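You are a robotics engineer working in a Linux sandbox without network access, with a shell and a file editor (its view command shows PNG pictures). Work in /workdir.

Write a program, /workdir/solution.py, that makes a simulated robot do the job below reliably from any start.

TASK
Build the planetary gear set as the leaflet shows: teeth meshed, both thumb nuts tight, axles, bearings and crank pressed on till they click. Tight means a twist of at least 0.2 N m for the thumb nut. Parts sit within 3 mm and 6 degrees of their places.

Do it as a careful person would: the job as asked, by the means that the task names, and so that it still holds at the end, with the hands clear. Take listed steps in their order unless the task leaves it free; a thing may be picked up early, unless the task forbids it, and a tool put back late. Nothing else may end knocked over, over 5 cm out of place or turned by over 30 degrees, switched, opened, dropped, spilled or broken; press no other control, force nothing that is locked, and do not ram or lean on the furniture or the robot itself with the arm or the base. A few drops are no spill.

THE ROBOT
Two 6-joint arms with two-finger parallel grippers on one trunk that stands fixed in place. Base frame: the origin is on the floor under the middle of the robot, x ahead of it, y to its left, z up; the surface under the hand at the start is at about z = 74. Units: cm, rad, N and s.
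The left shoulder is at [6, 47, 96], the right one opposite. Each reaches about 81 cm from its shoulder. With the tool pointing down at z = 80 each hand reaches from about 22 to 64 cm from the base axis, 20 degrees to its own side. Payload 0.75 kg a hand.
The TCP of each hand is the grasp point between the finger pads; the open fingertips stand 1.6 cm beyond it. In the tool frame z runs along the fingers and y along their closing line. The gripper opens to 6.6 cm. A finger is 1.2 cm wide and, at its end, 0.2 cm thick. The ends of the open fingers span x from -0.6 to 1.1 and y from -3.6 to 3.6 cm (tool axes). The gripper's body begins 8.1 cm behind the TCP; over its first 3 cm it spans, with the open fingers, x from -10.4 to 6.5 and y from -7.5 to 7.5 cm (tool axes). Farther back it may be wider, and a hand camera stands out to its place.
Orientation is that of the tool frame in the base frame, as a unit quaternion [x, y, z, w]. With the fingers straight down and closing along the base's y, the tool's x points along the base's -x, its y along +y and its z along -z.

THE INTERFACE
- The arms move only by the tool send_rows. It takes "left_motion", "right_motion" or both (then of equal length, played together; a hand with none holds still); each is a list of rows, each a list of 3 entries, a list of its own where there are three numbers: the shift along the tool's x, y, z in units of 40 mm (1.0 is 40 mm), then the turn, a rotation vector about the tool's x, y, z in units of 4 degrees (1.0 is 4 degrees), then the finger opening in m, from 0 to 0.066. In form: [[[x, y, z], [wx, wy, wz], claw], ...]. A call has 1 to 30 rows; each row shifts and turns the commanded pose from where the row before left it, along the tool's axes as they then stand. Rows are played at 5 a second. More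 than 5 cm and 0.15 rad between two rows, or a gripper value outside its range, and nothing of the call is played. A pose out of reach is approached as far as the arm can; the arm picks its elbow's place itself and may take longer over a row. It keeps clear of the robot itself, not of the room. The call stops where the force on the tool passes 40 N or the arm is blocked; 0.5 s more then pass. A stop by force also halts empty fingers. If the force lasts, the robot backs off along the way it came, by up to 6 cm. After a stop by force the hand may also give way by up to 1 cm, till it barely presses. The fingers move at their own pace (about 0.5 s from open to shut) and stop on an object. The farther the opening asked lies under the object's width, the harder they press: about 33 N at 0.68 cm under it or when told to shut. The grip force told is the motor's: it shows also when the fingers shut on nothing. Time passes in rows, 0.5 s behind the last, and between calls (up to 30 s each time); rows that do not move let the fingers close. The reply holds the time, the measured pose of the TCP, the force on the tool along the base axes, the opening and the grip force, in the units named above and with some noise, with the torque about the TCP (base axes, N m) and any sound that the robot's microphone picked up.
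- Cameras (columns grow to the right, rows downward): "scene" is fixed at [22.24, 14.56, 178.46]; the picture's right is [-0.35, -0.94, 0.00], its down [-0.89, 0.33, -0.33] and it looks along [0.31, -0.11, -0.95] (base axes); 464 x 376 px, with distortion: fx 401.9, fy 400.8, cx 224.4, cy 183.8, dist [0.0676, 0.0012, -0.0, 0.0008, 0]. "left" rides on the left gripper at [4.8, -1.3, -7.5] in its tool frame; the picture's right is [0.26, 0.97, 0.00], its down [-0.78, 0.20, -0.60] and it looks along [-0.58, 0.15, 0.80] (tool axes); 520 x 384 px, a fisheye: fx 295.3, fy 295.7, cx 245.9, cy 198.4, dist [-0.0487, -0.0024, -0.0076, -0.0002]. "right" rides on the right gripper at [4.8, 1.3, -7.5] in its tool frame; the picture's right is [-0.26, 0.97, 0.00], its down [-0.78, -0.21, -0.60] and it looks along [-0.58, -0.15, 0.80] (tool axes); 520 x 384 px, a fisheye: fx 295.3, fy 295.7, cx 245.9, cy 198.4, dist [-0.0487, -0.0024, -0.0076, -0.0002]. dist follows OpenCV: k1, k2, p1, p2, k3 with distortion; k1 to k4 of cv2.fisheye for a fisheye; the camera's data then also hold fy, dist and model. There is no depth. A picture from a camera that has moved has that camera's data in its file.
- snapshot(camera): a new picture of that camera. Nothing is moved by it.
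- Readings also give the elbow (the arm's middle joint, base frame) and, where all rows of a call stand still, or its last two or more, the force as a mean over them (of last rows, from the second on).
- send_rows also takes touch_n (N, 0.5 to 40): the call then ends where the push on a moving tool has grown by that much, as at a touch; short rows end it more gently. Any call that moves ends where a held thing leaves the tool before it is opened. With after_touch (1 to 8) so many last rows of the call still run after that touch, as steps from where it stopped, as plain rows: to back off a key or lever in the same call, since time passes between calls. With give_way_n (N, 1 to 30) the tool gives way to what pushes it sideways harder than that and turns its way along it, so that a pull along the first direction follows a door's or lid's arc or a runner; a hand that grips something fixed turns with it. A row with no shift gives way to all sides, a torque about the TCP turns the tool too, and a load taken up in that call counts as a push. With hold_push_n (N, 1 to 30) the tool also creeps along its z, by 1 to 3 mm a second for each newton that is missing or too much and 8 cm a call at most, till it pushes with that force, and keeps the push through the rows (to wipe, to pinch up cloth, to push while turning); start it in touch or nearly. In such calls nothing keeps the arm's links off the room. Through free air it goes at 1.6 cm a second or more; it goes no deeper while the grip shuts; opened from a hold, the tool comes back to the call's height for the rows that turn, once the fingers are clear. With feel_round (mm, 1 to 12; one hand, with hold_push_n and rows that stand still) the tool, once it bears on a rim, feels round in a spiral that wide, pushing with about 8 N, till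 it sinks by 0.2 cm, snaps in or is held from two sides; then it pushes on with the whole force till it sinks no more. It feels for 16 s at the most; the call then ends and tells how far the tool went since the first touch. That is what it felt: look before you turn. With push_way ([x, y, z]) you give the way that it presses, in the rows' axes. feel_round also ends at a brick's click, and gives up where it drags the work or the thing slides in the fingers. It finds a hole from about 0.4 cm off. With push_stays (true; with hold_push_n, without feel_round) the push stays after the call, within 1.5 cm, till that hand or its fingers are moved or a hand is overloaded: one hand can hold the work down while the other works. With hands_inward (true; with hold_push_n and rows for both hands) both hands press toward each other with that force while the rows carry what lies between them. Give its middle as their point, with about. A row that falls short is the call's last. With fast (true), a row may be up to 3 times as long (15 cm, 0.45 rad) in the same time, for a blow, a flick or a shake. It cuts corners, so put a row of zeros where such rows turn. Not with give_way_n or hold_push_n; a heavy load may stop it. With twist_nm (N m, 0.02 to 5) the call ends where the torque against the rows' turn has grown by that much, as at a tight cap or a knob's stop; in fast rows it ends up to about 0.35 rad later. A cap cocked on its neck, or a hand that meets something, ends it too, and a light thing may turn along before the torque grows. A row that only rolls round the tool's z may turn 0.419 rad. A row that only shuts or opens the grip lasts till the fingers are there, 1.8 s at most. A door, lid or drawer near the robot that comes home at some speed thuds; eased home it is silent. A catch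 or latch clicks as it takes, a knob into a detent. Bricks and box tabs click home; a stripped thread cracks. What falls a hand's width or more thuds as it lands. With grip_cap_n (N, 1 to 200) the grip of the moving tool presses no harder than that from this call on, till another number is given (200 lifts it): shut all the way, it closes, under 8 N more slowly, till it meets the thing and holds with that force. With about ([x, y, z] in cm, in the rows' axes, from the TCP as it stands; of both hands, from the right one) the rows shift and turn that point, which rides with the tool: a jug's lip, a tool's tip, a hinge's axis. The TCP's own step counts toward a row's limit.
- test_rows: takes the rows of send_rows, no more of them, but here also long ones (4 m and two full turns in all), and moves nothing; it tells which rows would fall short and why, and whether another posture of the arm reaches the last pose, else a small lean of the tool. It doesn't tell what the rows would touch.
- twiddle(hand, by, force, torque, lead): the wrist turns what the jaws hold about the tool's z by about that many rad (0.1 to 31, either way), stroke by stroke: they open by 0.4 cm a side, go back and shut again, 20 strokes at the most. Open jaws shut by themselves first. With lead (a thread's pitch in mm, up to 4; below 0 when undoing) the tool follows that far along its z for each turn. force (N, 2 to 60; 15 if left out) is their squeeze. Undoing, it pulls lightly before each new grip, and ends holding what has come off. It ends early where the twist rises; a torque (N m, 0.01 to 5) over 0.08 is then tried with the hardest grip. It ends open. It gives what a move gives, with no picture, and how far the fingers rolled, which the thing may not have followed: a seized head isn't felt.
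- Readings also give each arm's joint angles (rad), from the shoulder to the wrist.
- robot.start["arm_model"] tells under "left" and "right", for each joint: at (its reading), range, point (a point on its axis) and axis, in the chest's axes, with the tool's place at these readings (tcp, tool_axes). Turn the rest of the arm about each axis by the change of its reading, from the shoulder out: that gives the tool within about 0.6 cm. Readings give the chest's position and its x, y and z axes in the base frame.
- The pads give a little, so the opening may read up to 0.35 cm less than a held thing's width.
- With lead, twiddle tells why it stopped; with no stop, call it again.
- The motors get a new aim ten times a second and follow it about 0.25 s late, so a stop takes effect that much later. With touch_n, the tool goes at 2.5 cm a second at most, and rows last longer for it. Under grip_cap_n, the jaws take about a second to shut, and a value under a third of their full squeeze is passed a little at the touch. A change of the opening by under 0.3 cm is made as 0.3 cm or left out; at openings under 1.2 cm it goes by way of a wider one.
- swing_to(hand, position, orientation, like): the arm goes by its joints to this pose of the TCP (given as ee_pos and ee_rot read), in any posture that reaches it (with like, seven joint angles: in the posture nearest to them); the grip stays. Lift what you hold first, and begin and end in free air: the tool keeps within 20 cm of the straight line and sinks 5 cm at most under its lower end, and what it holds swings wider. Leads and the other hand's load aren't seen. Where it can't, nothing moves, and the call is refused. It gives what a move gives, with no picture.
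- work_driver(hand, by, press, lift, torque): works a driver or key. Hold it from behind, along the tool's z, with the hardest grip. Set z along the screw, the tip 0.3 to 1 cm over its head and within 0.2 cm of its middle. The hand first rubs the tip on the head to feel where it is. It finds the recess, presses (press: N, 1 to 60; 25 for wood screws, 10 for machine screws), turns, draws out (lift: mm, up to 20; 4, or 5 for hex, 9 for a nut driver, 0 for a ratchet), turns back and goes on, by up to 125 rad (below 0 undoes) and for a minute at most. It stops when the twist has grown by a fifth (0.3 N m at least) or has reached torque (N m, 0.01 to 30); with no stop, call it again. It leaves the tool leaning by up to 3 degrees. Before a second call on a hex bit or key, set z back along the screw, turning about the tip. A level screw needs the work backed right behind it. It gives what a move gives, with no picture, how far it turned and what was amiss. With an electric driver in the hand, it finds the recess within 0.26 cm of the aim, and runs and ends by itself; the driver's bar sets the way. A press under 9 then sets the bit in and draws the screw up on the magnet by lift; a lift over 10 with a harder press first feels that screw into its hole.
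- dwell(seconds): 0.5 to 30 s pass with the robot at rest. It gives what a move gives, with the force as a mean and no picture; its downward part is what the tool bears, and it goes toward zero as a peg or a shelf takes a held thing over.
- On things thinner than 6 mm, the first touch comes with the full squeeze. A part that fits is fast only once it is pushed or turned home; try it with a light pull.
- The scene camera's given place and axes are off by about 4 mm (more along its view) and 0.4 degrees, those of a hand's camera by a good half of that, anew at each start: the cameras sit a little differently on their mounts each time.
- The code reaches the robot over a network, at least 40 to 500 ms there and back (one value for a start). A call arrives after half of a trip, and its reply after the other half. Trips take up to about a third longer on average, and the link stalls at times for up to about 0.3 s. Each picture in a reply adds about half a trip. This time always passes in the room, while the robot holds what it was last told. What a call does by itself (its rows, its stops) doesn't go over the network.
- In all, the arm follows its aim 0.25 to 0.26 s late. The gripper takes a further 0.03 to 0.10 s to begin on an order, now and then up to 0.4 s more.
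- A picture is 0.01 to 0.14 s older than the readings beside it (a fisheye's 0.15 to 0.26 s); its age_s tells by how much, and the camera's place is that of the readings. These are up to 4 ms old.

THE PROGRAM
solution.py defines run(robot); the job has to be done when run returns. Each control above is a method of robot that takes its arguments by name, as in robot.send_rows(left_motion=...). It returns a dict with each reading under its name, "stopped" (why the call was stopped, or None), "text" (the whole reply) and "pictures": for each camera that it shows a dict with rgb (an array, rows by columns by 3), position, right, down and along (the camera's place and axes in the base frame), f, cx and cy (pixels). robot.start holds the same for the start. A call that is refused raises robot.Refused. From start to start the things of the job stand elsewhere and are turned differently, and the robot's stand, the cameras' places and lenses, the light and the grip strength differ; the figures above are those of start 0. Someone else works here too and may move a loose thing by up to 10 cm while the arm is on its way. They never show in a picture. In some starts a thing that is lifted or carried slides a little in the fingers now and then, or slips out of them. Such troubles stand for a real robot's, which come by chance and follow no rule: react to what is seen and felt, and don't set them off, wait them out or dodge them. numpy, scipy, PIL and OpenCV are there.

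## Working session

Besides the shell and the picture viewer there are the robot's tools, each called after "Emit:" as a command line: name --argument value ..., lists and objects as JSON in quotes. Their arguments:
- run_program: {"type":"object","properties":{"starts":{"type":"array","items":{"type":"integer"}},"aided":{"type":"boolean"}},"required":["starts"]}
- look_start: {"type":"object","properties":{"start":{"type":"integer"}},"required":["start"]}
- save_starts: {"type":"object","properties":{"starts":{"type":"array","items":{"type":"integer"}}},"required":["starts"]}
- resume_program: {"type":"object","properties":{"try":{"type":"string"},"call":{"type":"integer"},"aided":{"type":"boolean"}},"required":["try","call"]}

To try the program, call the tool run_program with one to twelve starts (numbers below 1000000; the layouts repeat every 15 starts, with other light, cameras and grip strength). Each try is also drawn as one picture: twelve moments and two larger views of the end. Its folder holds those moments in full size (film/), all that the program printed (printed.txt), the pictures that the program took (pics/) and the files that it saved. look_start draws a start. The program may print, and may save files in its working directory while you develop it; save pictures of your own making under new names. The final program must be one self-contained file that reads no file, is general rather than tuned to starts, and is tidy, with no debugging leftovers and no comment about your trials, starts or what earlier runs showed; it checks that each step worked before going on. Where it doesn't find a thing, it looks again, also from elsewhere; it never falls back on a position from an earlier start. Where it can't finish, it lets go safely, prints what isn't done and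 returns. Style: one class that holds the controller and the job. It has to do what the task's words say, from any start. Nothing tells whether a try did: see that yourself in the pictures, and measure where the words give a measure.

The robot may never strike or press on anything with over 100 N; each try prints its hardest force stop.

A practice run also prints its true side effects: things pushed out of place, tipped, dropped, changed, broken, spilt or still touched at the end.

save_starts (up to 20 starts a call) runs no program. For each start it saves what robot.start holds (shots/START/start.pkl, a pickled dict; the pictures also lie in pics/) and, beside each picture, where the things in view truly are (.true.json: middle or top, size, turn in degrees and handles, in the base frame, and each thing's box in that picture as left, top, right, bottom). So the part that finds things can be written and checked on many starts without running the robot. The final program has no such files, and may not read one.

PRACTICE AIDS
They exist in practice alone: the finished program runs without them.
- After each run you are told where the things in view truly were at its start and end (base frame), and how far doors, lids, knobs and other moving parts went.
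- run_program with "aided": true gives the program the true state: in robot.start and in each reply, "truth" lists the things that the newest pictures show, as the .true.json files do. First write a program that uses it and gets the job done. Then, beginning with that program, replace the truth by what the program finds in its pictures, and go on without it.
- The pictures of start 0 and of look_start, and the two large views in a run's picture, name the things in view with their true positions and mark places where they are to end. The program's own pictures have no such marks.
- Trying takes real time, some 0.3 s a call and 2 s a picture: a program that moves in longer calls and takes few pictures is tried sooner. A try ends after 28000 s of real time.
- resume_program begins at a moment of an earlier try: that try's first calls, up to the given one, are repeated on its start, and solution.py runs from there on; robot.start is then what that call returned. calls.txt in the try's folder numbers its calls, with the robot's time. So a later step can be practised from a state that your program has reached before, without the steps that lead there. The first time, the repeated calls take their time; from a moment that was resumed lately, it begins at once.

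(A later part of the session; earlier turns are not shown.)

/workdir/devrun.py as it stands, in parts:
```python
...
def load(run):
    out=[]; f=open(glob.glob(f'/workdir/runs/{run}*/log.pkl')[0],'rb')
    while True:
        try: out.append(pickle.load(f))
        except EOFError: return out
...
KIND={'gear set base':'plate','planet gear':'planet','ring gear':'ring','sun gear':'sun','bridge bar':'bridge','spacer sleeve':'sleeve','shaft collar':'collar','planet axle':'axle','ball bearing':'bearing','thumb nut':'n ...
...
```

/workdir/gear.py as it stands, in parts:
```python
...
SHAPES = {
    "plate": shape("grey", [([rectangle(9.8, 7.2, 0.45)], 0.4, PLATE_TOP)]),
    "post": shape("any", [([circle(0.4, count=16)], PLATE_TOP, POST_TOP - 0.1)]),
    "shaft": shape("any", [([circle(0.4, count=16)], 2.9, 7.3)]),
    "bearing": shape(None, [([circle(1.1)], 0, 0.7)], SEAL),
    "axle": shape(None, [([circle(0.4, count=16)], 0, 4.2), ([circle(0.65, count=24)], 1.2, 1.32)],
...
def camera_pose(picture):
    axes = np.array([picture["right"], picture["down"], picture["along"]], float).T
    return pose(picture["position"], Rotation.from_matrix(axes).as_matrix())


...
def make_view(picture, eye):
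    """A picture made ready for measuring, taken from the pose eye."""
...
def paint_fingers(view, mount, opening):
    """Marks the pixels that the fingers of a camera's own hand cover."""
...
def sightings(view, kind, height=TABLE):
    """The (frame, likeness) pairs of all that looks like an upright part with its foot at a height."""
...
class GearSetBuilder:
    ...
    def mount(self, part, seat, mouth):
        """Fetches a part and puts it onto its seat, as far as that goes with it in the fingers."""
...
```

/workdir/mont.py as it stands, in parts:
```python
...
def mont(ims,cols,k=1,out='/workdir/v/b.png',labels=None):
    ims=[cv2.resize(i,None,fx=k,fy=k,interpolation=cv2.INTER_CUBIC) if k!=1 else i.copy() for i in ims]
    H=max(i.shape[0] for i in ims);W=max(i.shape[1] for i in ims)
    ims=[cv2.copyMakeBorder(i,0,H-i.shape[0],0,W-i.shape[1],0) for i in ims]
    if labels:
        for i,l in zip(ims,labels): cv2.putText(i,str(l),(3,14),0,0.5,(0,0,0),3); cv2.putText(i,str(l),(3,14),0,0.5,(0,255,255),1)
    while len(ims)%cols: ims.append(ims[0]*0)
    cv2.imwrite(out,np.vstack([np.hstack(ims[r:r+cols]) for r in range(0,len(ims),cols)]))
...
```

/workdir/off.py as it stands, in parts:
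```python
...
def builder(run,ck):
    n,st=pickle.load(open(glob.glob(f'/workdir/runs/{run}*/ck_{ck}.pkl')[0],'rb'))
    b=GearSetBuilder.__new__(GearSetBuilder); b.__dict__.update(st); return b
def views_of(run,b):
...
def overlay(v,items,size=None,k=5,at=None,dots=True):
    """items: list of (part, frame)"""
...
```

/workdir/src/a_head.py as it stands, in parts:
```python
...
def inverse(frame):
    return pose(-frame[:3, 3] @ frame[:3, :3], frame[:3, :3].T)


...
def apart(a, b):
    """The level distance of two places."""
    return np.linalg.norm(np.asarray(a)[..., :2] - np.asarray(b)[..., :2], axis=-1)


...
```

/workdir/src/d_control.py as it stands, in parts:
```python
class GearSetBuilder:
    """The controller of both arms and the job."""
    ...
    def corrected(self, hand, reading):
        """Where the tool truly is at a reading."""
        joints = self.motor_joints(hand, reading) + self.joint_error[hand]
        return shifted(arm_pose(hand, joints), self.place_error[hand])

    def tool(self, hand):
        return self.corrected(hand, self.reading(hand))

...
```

View /workdir/v/b.png

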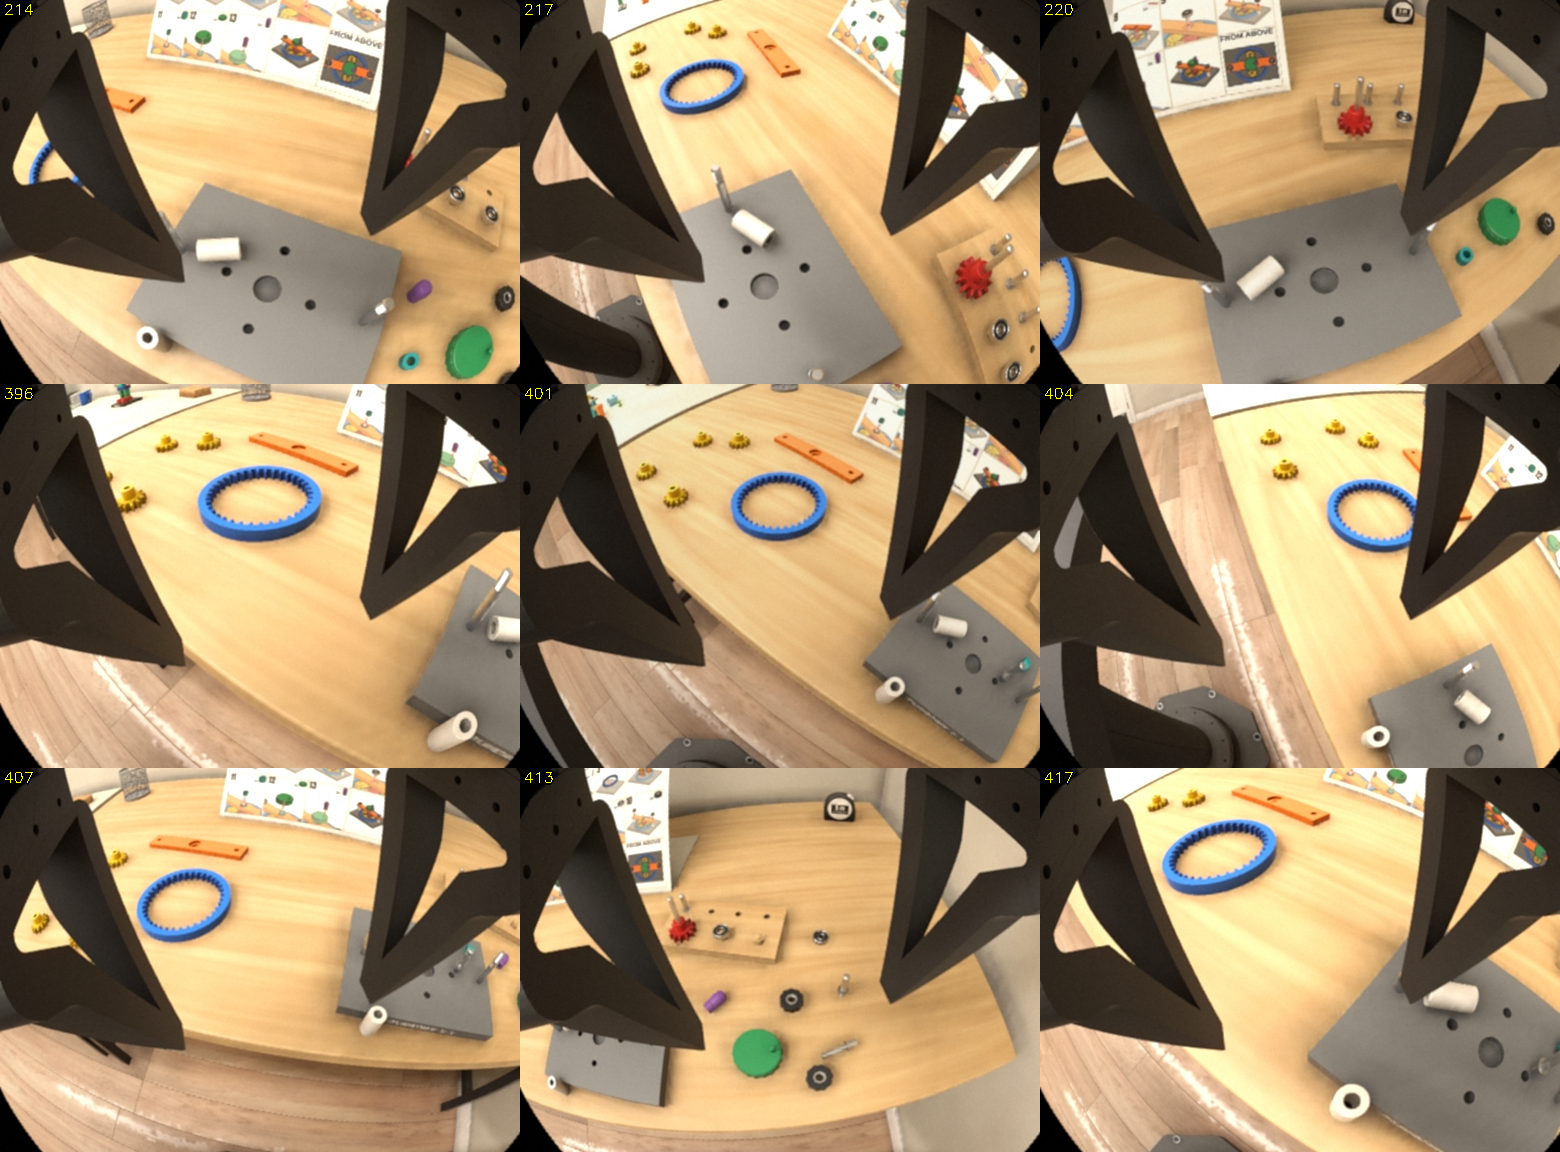

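```bash
cd /workdir && python3 - <<'E'
from off import *
b=builder('039_start14','site')
print(b.front)
for p in b.parts: print(p.kind,p.frame[:3,3])
L=load('039_start14')
print([(t['name'],t['centre']) for t in L[0][3]['truth'] if 'sleeve' in t['name']])
V=views_of('039_start14',b)
b.trace=lambda *a: None
for mk in V[:32]:
    v=mk()
    s=[(f[:2,3].round(1).tolist(),round(l,2)) for f,l in sightings(v,'sleeve') if l>0.3]
    print(v['n'],v['cam'],s)
E
grep -n 'sleeve\|plan\|plate \[' runs/039_start14/say.txt | head -50
```

```text
38.34721913639545
plate [ 49.07 -19.92  74.  ]
bridge [69.29 15.34 74.  ]
sun [ 64.33 -30.74  74.8 ]
crank [ 46.56 -39.6   74.  ]
planet [47.01 25.56 74.  ]
planet [64.54 29.39 74.  ]
planet [48.01 37.61 74.  ]
planet [61.12 36.63 74.  ]
ring [55.2  11.53 74.  ]
knob [ 51.77 -32.67  74.  ]
collar [ 45.59 -33.12  74.  ]
nut [ 52.33 -44.03  74.  ]
nut [ 42.67 -46.38  74.  ]
sleeve [ 58.64 -48.48  74.  ]
sleeve [39.24 -1.87 74.  ]
rack [ 67.12 -36.78  74.  ]
axle [ 65.06 -42.73  74.2 ]
axle [ 66.43 -38.76  74.2 ]
axle [ 67.8  -34.79  74.2 ]
axle [ 69.17 -30.82  74.2 ]
bearing [ 62.61 -36.4   76.23]
bearing [ 61.17 -41.11  76.28]
[('spacer sleeve', [42.8, -12.9, 75.7]), ('spacer sleeve', [46.4, -28.0, 75.7])]
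1 scene [([43.9, -13.0], np.float64(0.58)), ([47.7, -28.2], np.float64(0.49)), ([40.2, 53.4], np.float64(0.41)), ([48.3, 17.9], np.float64(0.41)), ([41.1, 27.7], np.float64(0.37))]
4 left []
8 right []
10 scene [([43.9, -12.9], np.float64(0.57)), ([47.7, -28.2], np.float64(0.53))]
13 left []
16 left []
19 left []
22 left []
25 left []
30 right []
33 right [([42.1, -12.4], np.float64(0.42)), ([58.1, 8.0], np.float64(0.39))]
36 right [([46.0, -28.5], np.float64(0.66))]
39 right [([55.2, 8.7], np.float64(0.57)), ([70.7, 11.3], np.float64(0.4))]
42 right [([73.2, 20.6], np.float64(0.35))]
45 right [([46.4, -28.0], np.float64(0.57)), ([73.3, 22.6], np.float64(0.43)), ([62.9, 11.0], np.float64(0.43)), ([39.6, -1.4], np.float64(0.4)), ([42.8, -12.0], np.float64(0.35))]
48 right [([33.7, -20.6], np.float64(0.48)), ([47.0, -27.3], np.float64(0.42))]
51 right []
54 right [([46.4, -28.1], np.float64(0.63)), ([42.9, -12.9], np.float64(0.56)), ([44.9, 18.9], np.float64(0.51))]
58 left [([34.3, 22.9], np.float64(0.31))]
61 left [([33.1, 46.0], np.float64(0.34))]
64 left []
68 right []
72 right [([46.4, -28.2], np.float64(0.63)), ([42.7, -12.0], np.float64(0.31))]
75 right [([77.2, -22.9], np.float64(0.32))]
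92 right [([46.5, -28.6], np.float64(0.5)), ([42.7, -12.6], np.float64(0.46))]
95 right [([74.3, 24.2], np.float64(0.59)), ([42.5, -12.2], np.float64(0.33))]
114 right [([46.5, -28.0], np.float64(0.55))]
117 right [([76.8, -25.4], np.float64(0.63))]
134 right []
147 right [([58.8, -49.0], np.float64(0.73)), ([63.4, 2.8], np.float64(0.47)), ([42.7, -12.4], np.float64(0.37)), ([54.3, -8.3], np.float64(0.31))]
151 right [([76.5, -26.0], np.float64(0.65))]
163 right [([59.0, -49.0], np.float64(0.65)), ([73.3, 20.1], np.float64(0.49)), ([62.3, 6.1], np.float64(0.43)), ([41.8, -12.3], np.float64(0.37))]
30:    spot sleeve 0.94 90 [-1.4 -0.3 -0.1] [ 0.2 -0.1 -0. ] 
31:    spot sleeve 0.21 6 [-7.1 -3.1 -0.6] [ 0. -0. -0.] 
32:    spot sleeve 0.0 0 [0. 0. 0.] [0. 0. 0.] 
33:    spot sleeve 0.72 18 [-3.5 -4.3 -0.1] [-0.  -0.3 -0. ] 
34:    spot sleeve 0.0 0 [0. 0. 0.] [0. 0. 0.] 
45:    spot sleeve 1.0 13 [-0.6  4.1  0.1] [ 0.  -0.1 -0. ] 
46:    spot sleeve 0.56 25 [3.4 7.  0.4] [-0.1 -0.  -0. ] 
59:    spot planet 0.72 66 [-0.7 -0.6 -0. ] [-0.  -0.   6.8] 
60:    spot planet 0.75 72 [-0.1 -0.3 -0.1] [ 0.   0.  -1.4] 
61:    spot planet 0.88 7 [-0.6  5.8  0.2] [ -0.    0.  -21.4] 
62:    stock planet [ 2.1 -0.6] 
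63:    stock planet [3.  0.3] 
72:    spot sleeve 0.97 93 [-0.8  1.7 -0.1] [-0. -0.  0.] 
73:    spot sleeve 0.97 93 [-1.9 -0.1 -0.1] [ 0.2 -0.1  0. ] 
74:    spot sleeve 0.0 0 [0. 0. 0.] [0. 0. 0.] 
75:    stock sleeve [-0.1  1.1] 
80:    spot planet 0.76 35 [ 0.3 -1.3 -0. ] [-0.1 -0.  15.5] 
81:    spot planet 0.81 73 [-0.4 -0.4 -0.1] [-0.1 -0.1 17.2] 
82:    spot planet 0.94 101 [-0.4  0.1 -0.1] [-0.  -0.1 20.7] 
83:    spot planet 0.75 24 [-1.4  1.6 -0.1] [ 0.1 -0.   0.1] 
84:    stock planet [ 0.6 -0.6] 
85:    stock planet [ 0.8 -0.9] 
86:    stock planet [-1.1 -3.4] 
87:    stock planet [-2.7 -3.5] 
88:    spot sleeve 0.84 31 [-2.5 -3.1  0.1] [-0.3 -0.4 -0. ] 
92:    spot planet 0.88 79 [-0.7  1.  -0.1] [-0.1 -0.  -1.8] 
93:    spot planet 0.76 65 [-0.7  0.8 -0.1] [ 0.  -0.  -1.6] 
94:    spot planet 0.85 70 [-1.1  0.2 -0.1] [0.  0.1 9.5] 
95:    spot planet 0.91 86 [-0.4  0.1 -0.2] [-0.1 -0.1 12.6] 
96:    stock planet [-0.6 -0. ] 
97:    stock planet [0.3 0.9] 
98:    stock planet [-1.  0.] 
99:    stock planet [-1.5  0.1] 
100:    spot sleeve 0.87 27 [-1.7  1.2  0. ] [ 0.1 -0.3  0. ] 
104:    spot planet 0.93 90 [-0.5  0.1 -0.1] [-0.  -0.1 -5. ] 
105:    spot planet 0.92 86 [-0.3  0.1 -0.2] [-0.1 -0.1 20.8] 
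106:    spot planet 0.97 63 [-2.5  0.1  0. ] [0.1 0.1 3.4] 
107:    spot planet 0.89 34 [-2.6  0.3  0. ] [-0.   0.1 12.3] 
108:    stock planet [0.6 0.7] 
109:    stock planet [0.3 0.9] 
110:    stock planet [1.1 0.5] 
111:    stock planet [1.3 0.7] 
119:    plan [17.3 11.3 12.4] 
128:    fetch sleeve 8.0 
129:    spot sleeve 0.96 92 [ 0.7 -1.1 -0.2] [-0.1 -0.1 -0. ] 
130:    spot sleeve 0.86 83 [ 0.4  0.2 -0.6] [ 0.2  0.1 -0. ] 
131:    gripped sleeve [-0.7 -0.1  0.1] 1.68 0.0 
144:    spot sleeve 0.86 42 [-2.5  6.  -0.4] [-0.1  0.1  0. ] 
145:    spot sleeve 0.0 0 [0. 0. 0.] [0. 0. 0.] 
146:    spot sleeve 0.53 51 [ 1.  -6.5 -0.1] [-0. -0. -0.] 
```

```bash
cd /workdir && cat > drops.py <<'E'
"""events of the drop data: (run, i, builder, part, views, truth)"""
from off import *
NAME={v:k for k,v in KIND.items()}
_c={}
def events(kinds=None,runs=('039_start1/','039_start11','039_start14')):
    for run in runs:
        L=None
        for i in range(14):
            try: b=builder(run.rstrip('/')+'/../'+run.rstrip('/')+'/',f'drop{i}') if 0 else None
            except Exception: pass
            f=f'/workdir/runs/{run.rstrip("/")}/ck_drop{i}.pkl'
            if not os.path.exists(f): continue
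            n,st=pickle.load(open(f,'rb')); b=GearSetBuilder.__new__(GearSetBuilder); b.__dict__.update(st)
            part=b.parts[b.event[0]]
            if kinds and part.kind not in kinds: continue
            if L is None:
                L=[]; g=open(f'/workdir/runs/{run.rstrip("/")}/log.pkl','rb'); last=None
                while True:
                    try: name,n,kw,r=pickle.load(g)
                    except EOFError: break
                    if name=='snapshot': L.append((n,kw['camera'],r,last))
                    elif isinstance(r,dict) and 'left_ee_pos' in r: last=r
            views=[]
            for n,cam,r,last in L:
                if n in b.event[1]:
                    b.reply=last; p=r['pictures'][cam]
                    reading=camera_pose(p)@inverse(b.given_mount[cam]); tool=b.corrected(cam,reading)
                    v=make_view(p,tool@b.mount[cam]); v.update(reading=reading,tool=tool,rim=v['blind'],wood=b.wood[cam],raw=p['rgb'],cam=cam,n=n,truth=r['truth'])
                    v['blind']=v['rim']|paint_fingers(v,b.mount[cam],last[cam+'_gripper_width']); views.append(v)
            T={tuple(t['centre']):t for v in views for t in v['truth'] if t['name']==NAME.get(part.kind)}
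            same=[p for p in b.parts if p.kind==part.kind and p is not part]
            T=sorted(T.values(),key=lambda t: apart(t['centre'],part.frame[:3,3]))
            yield run.rstrip('/')[4:],i,b,part,views,T
if __name__=='__main__':
    ims=[];lab=[]
    for run,i,b,part,views,T in events(sys.argv[1:]):
        print(run,i,part.kind,b.event[2],part.frame[:3,3],[(t['centre'],t['yaw'],t['tilt']) for t in T[:1]])
        at=np.array(T[0]['centre']) if T else np.r_[part.frame[:2,3],75]
        for v in views[:2]:
            ims.append(overlay(v,[(SHAPES[part.kind],part.frame)],size=60,k=1.6,at=at,dots=False)); lab.append(f'{run[5:]}-{i}')
    mont(ims,8,1,labels=lab)
E
python3 drops.py axle bearing
```

```text
start1 0 axle plate [ 48.86 -19.21  78.94] [([48.5, -19.1, 77.9], -92.0, 0)]
start1 2 bearing here [ 63.56 -38.69  77.67] [([63.2, -38.7, 76.2], -67.0, 29)]
start1 4 axle plate [ 51.05 -17.33  79.07] [([48.5, -19.1, 77.9], -92.0, 0)]
start1 6 axle here [ 67.16 -37.15  75.42] [([66.8, -36.9, 77.5], -72.0, 0)]
start1 9 bearing plate [ 50.29 -13.14  78.34] [([62.9, -38.7, 76.2], -67.0, 29)]
start1 11 axle here [ 68.42 -40.87  75.3 ] [([68.1, -40.7, 77.5], -72.0, 0)]
start11 0 axle free [ 61.74 -49.43  77.87] [([61.6, -48.8, 76.1], -113.0, 0)]
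start11 2 bearing free [ 48.64 -50.31  77.69] [([63.5, -30.7, 76.5], -104.0, 0)]
start11 4 axle plate [ 50.04 -13.41  77.82] [([47.1, -14.3, 76.3], -61.0, 92)]
start11 6 axle plate [ 46.62 -15.44  77.94] [([47.1, -14.3, 76.3], -62.0, 92)]
start11 11 axle here [ 69.63 -24.66  77.  ] [([69.4, -24.0, 77.5], -105.0, 0)]
start14 0 axle free [ 52.85 -50.59  77.86] [([53.0, -50.3, 76.1], -102.0, 0)]
start14 2 bearing free [ 61.08 -49.44  76.78] [([62.7, -36.2, 76.5], -107.0, 0)]
start14 4 axle plate [ 49.36 -24.26  77.08] [([49.4, -24.2, 77.9], -65.0, 0)]
start14 6 axle free [ 46.7  -51.81  76.46] [([46.0, -48.5, 74.6], -180.0, 95)]
start14 9 bearing free [ 41.85 -33.94  76.19] [([41.9, -34.0, 74.3], -100.0, 0)]
start14 11 axle here [ 68.25 -30.27  77.35] [([68.2, -30.1, 77.5], -107.0, 0)]
```

View /workdir/v/b.png

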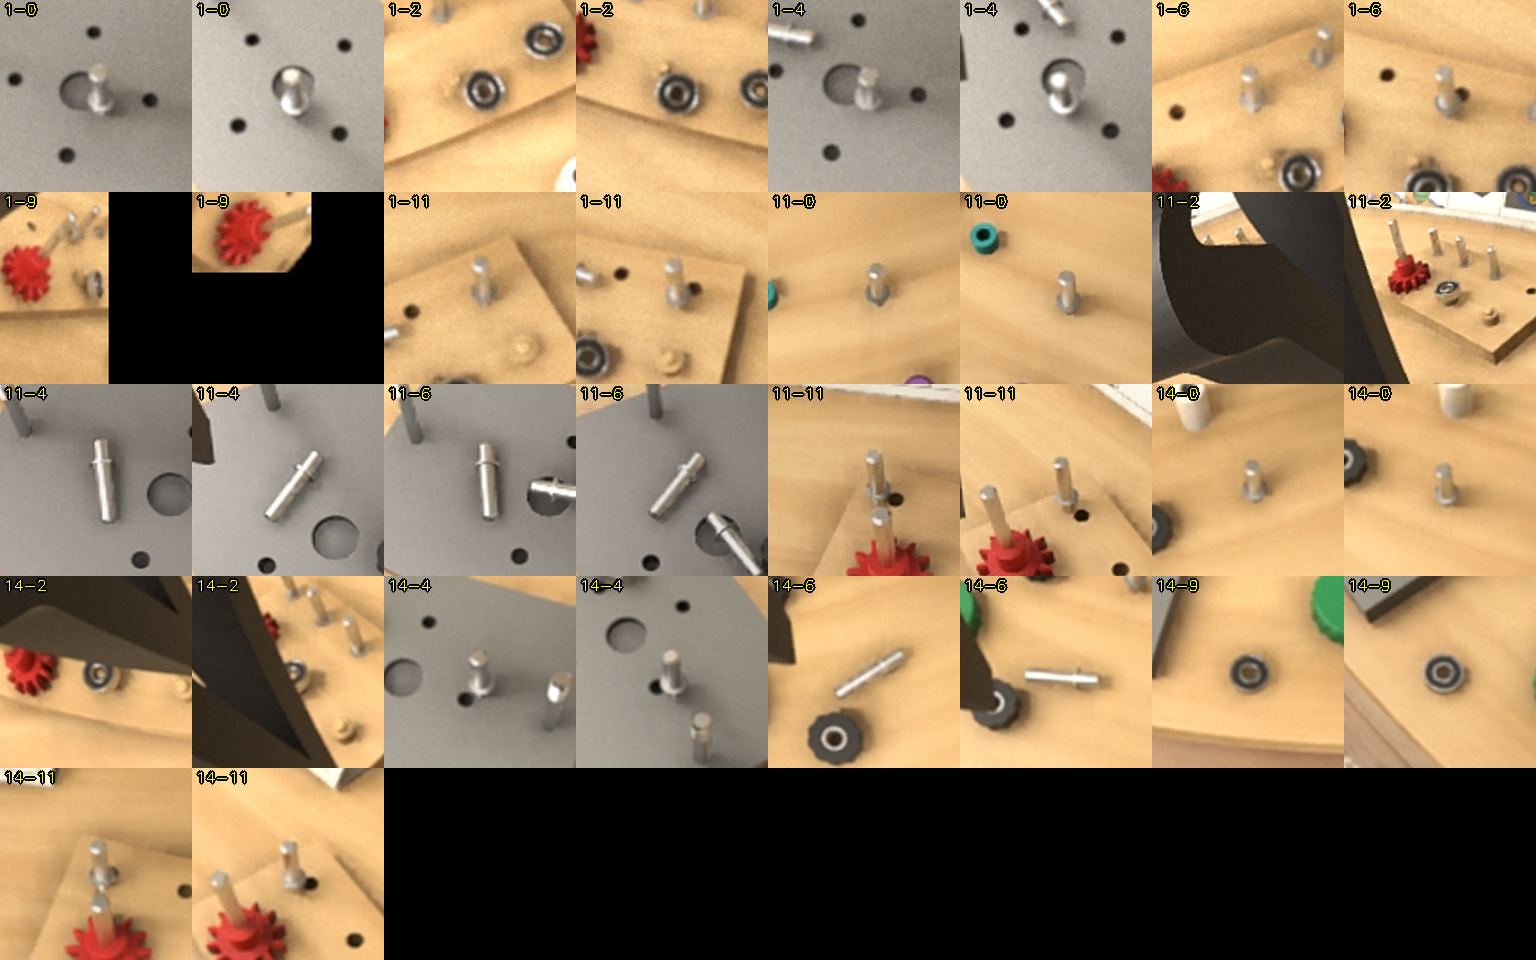

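```bash
cd /workdir && python3 drops.py sleeve nut knob collar sun crank
```

```text
start1 1 sleeve free [ 41.93 -44.8   78.66] [([58.0, -42.6, 75.7], -81.0, 0)]
start1 3 nut here [ 42.14 -35.26  78.78] []
start1 5 knob plate [ 46.79 -15.65  78.95] []
start1 7 collar plate [ 50.55 -15.22  79.51] [([48.9, -14.4, 76.5], 53.0, 90)]
start1 8 sleeve here [ 58.67 -40.18  78.61] [([58.8, -43.7, 74.8], 30.0, 90)]
start1 10 nut free [ 53.6  -33.58  78.03] []
start1 12 sun here [ 60.56 -31.85  77.11] [([60.2, -31.6, 79.1], -73.0, 0)]
start1 13 crank free [ 49.33 -41.75  76.45] []
start11 1 sleeve free [ 41.08 -34.    77.28] [([40.9, -36.9, 74.8], 34.0, 90)]
start11 3 nut plate [ 50.03 -19.52  78.04] []
start11 5 knob here [ 55.54 -46.91  78.02] []
start11 7 collar plate [ 44.06 -12.67  78.08] [([43.1, -10.5, 76.3], 158.0, 180)]
start11 8 sleeve plate [ 47.59 -16.15  77.87] [([45.3, -17.8, 76.6], 10.0, 90)]
start11 10 nut plate [ 44.42 -16.25  78.96] []
start11 12 sun free [ 53.75 -35.31  76.8 ] [([53.8, -34.8, 77.7], -114.0, 0)]
start11 13 crank free [ 43.61 -43.19  76.61] []
start14 1 sleeve plate [ 51.25 -18.65  79.22] [([50.8, -15.2, 76.6], 22.0, 90)]
start14 3 nut free [ 43.39 -46.35  76.53] []
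start14 5 knob here [ 52.13 -33.4   77.86] []
start14 7 collar plate [ 52.65 -22.63  78.39] [([52.4, -26.7, 76.5], -26.0, 90)]
start14 10 nut here [ 52.3  -42.41  78.33] []
start14 12 sun here [ 63.2  -29.87  77.12] [([63.4, -29.7, 79.1], -107.0, 0)]
start14 13 crank here [ 45.99 -39.89  76.57] []
```

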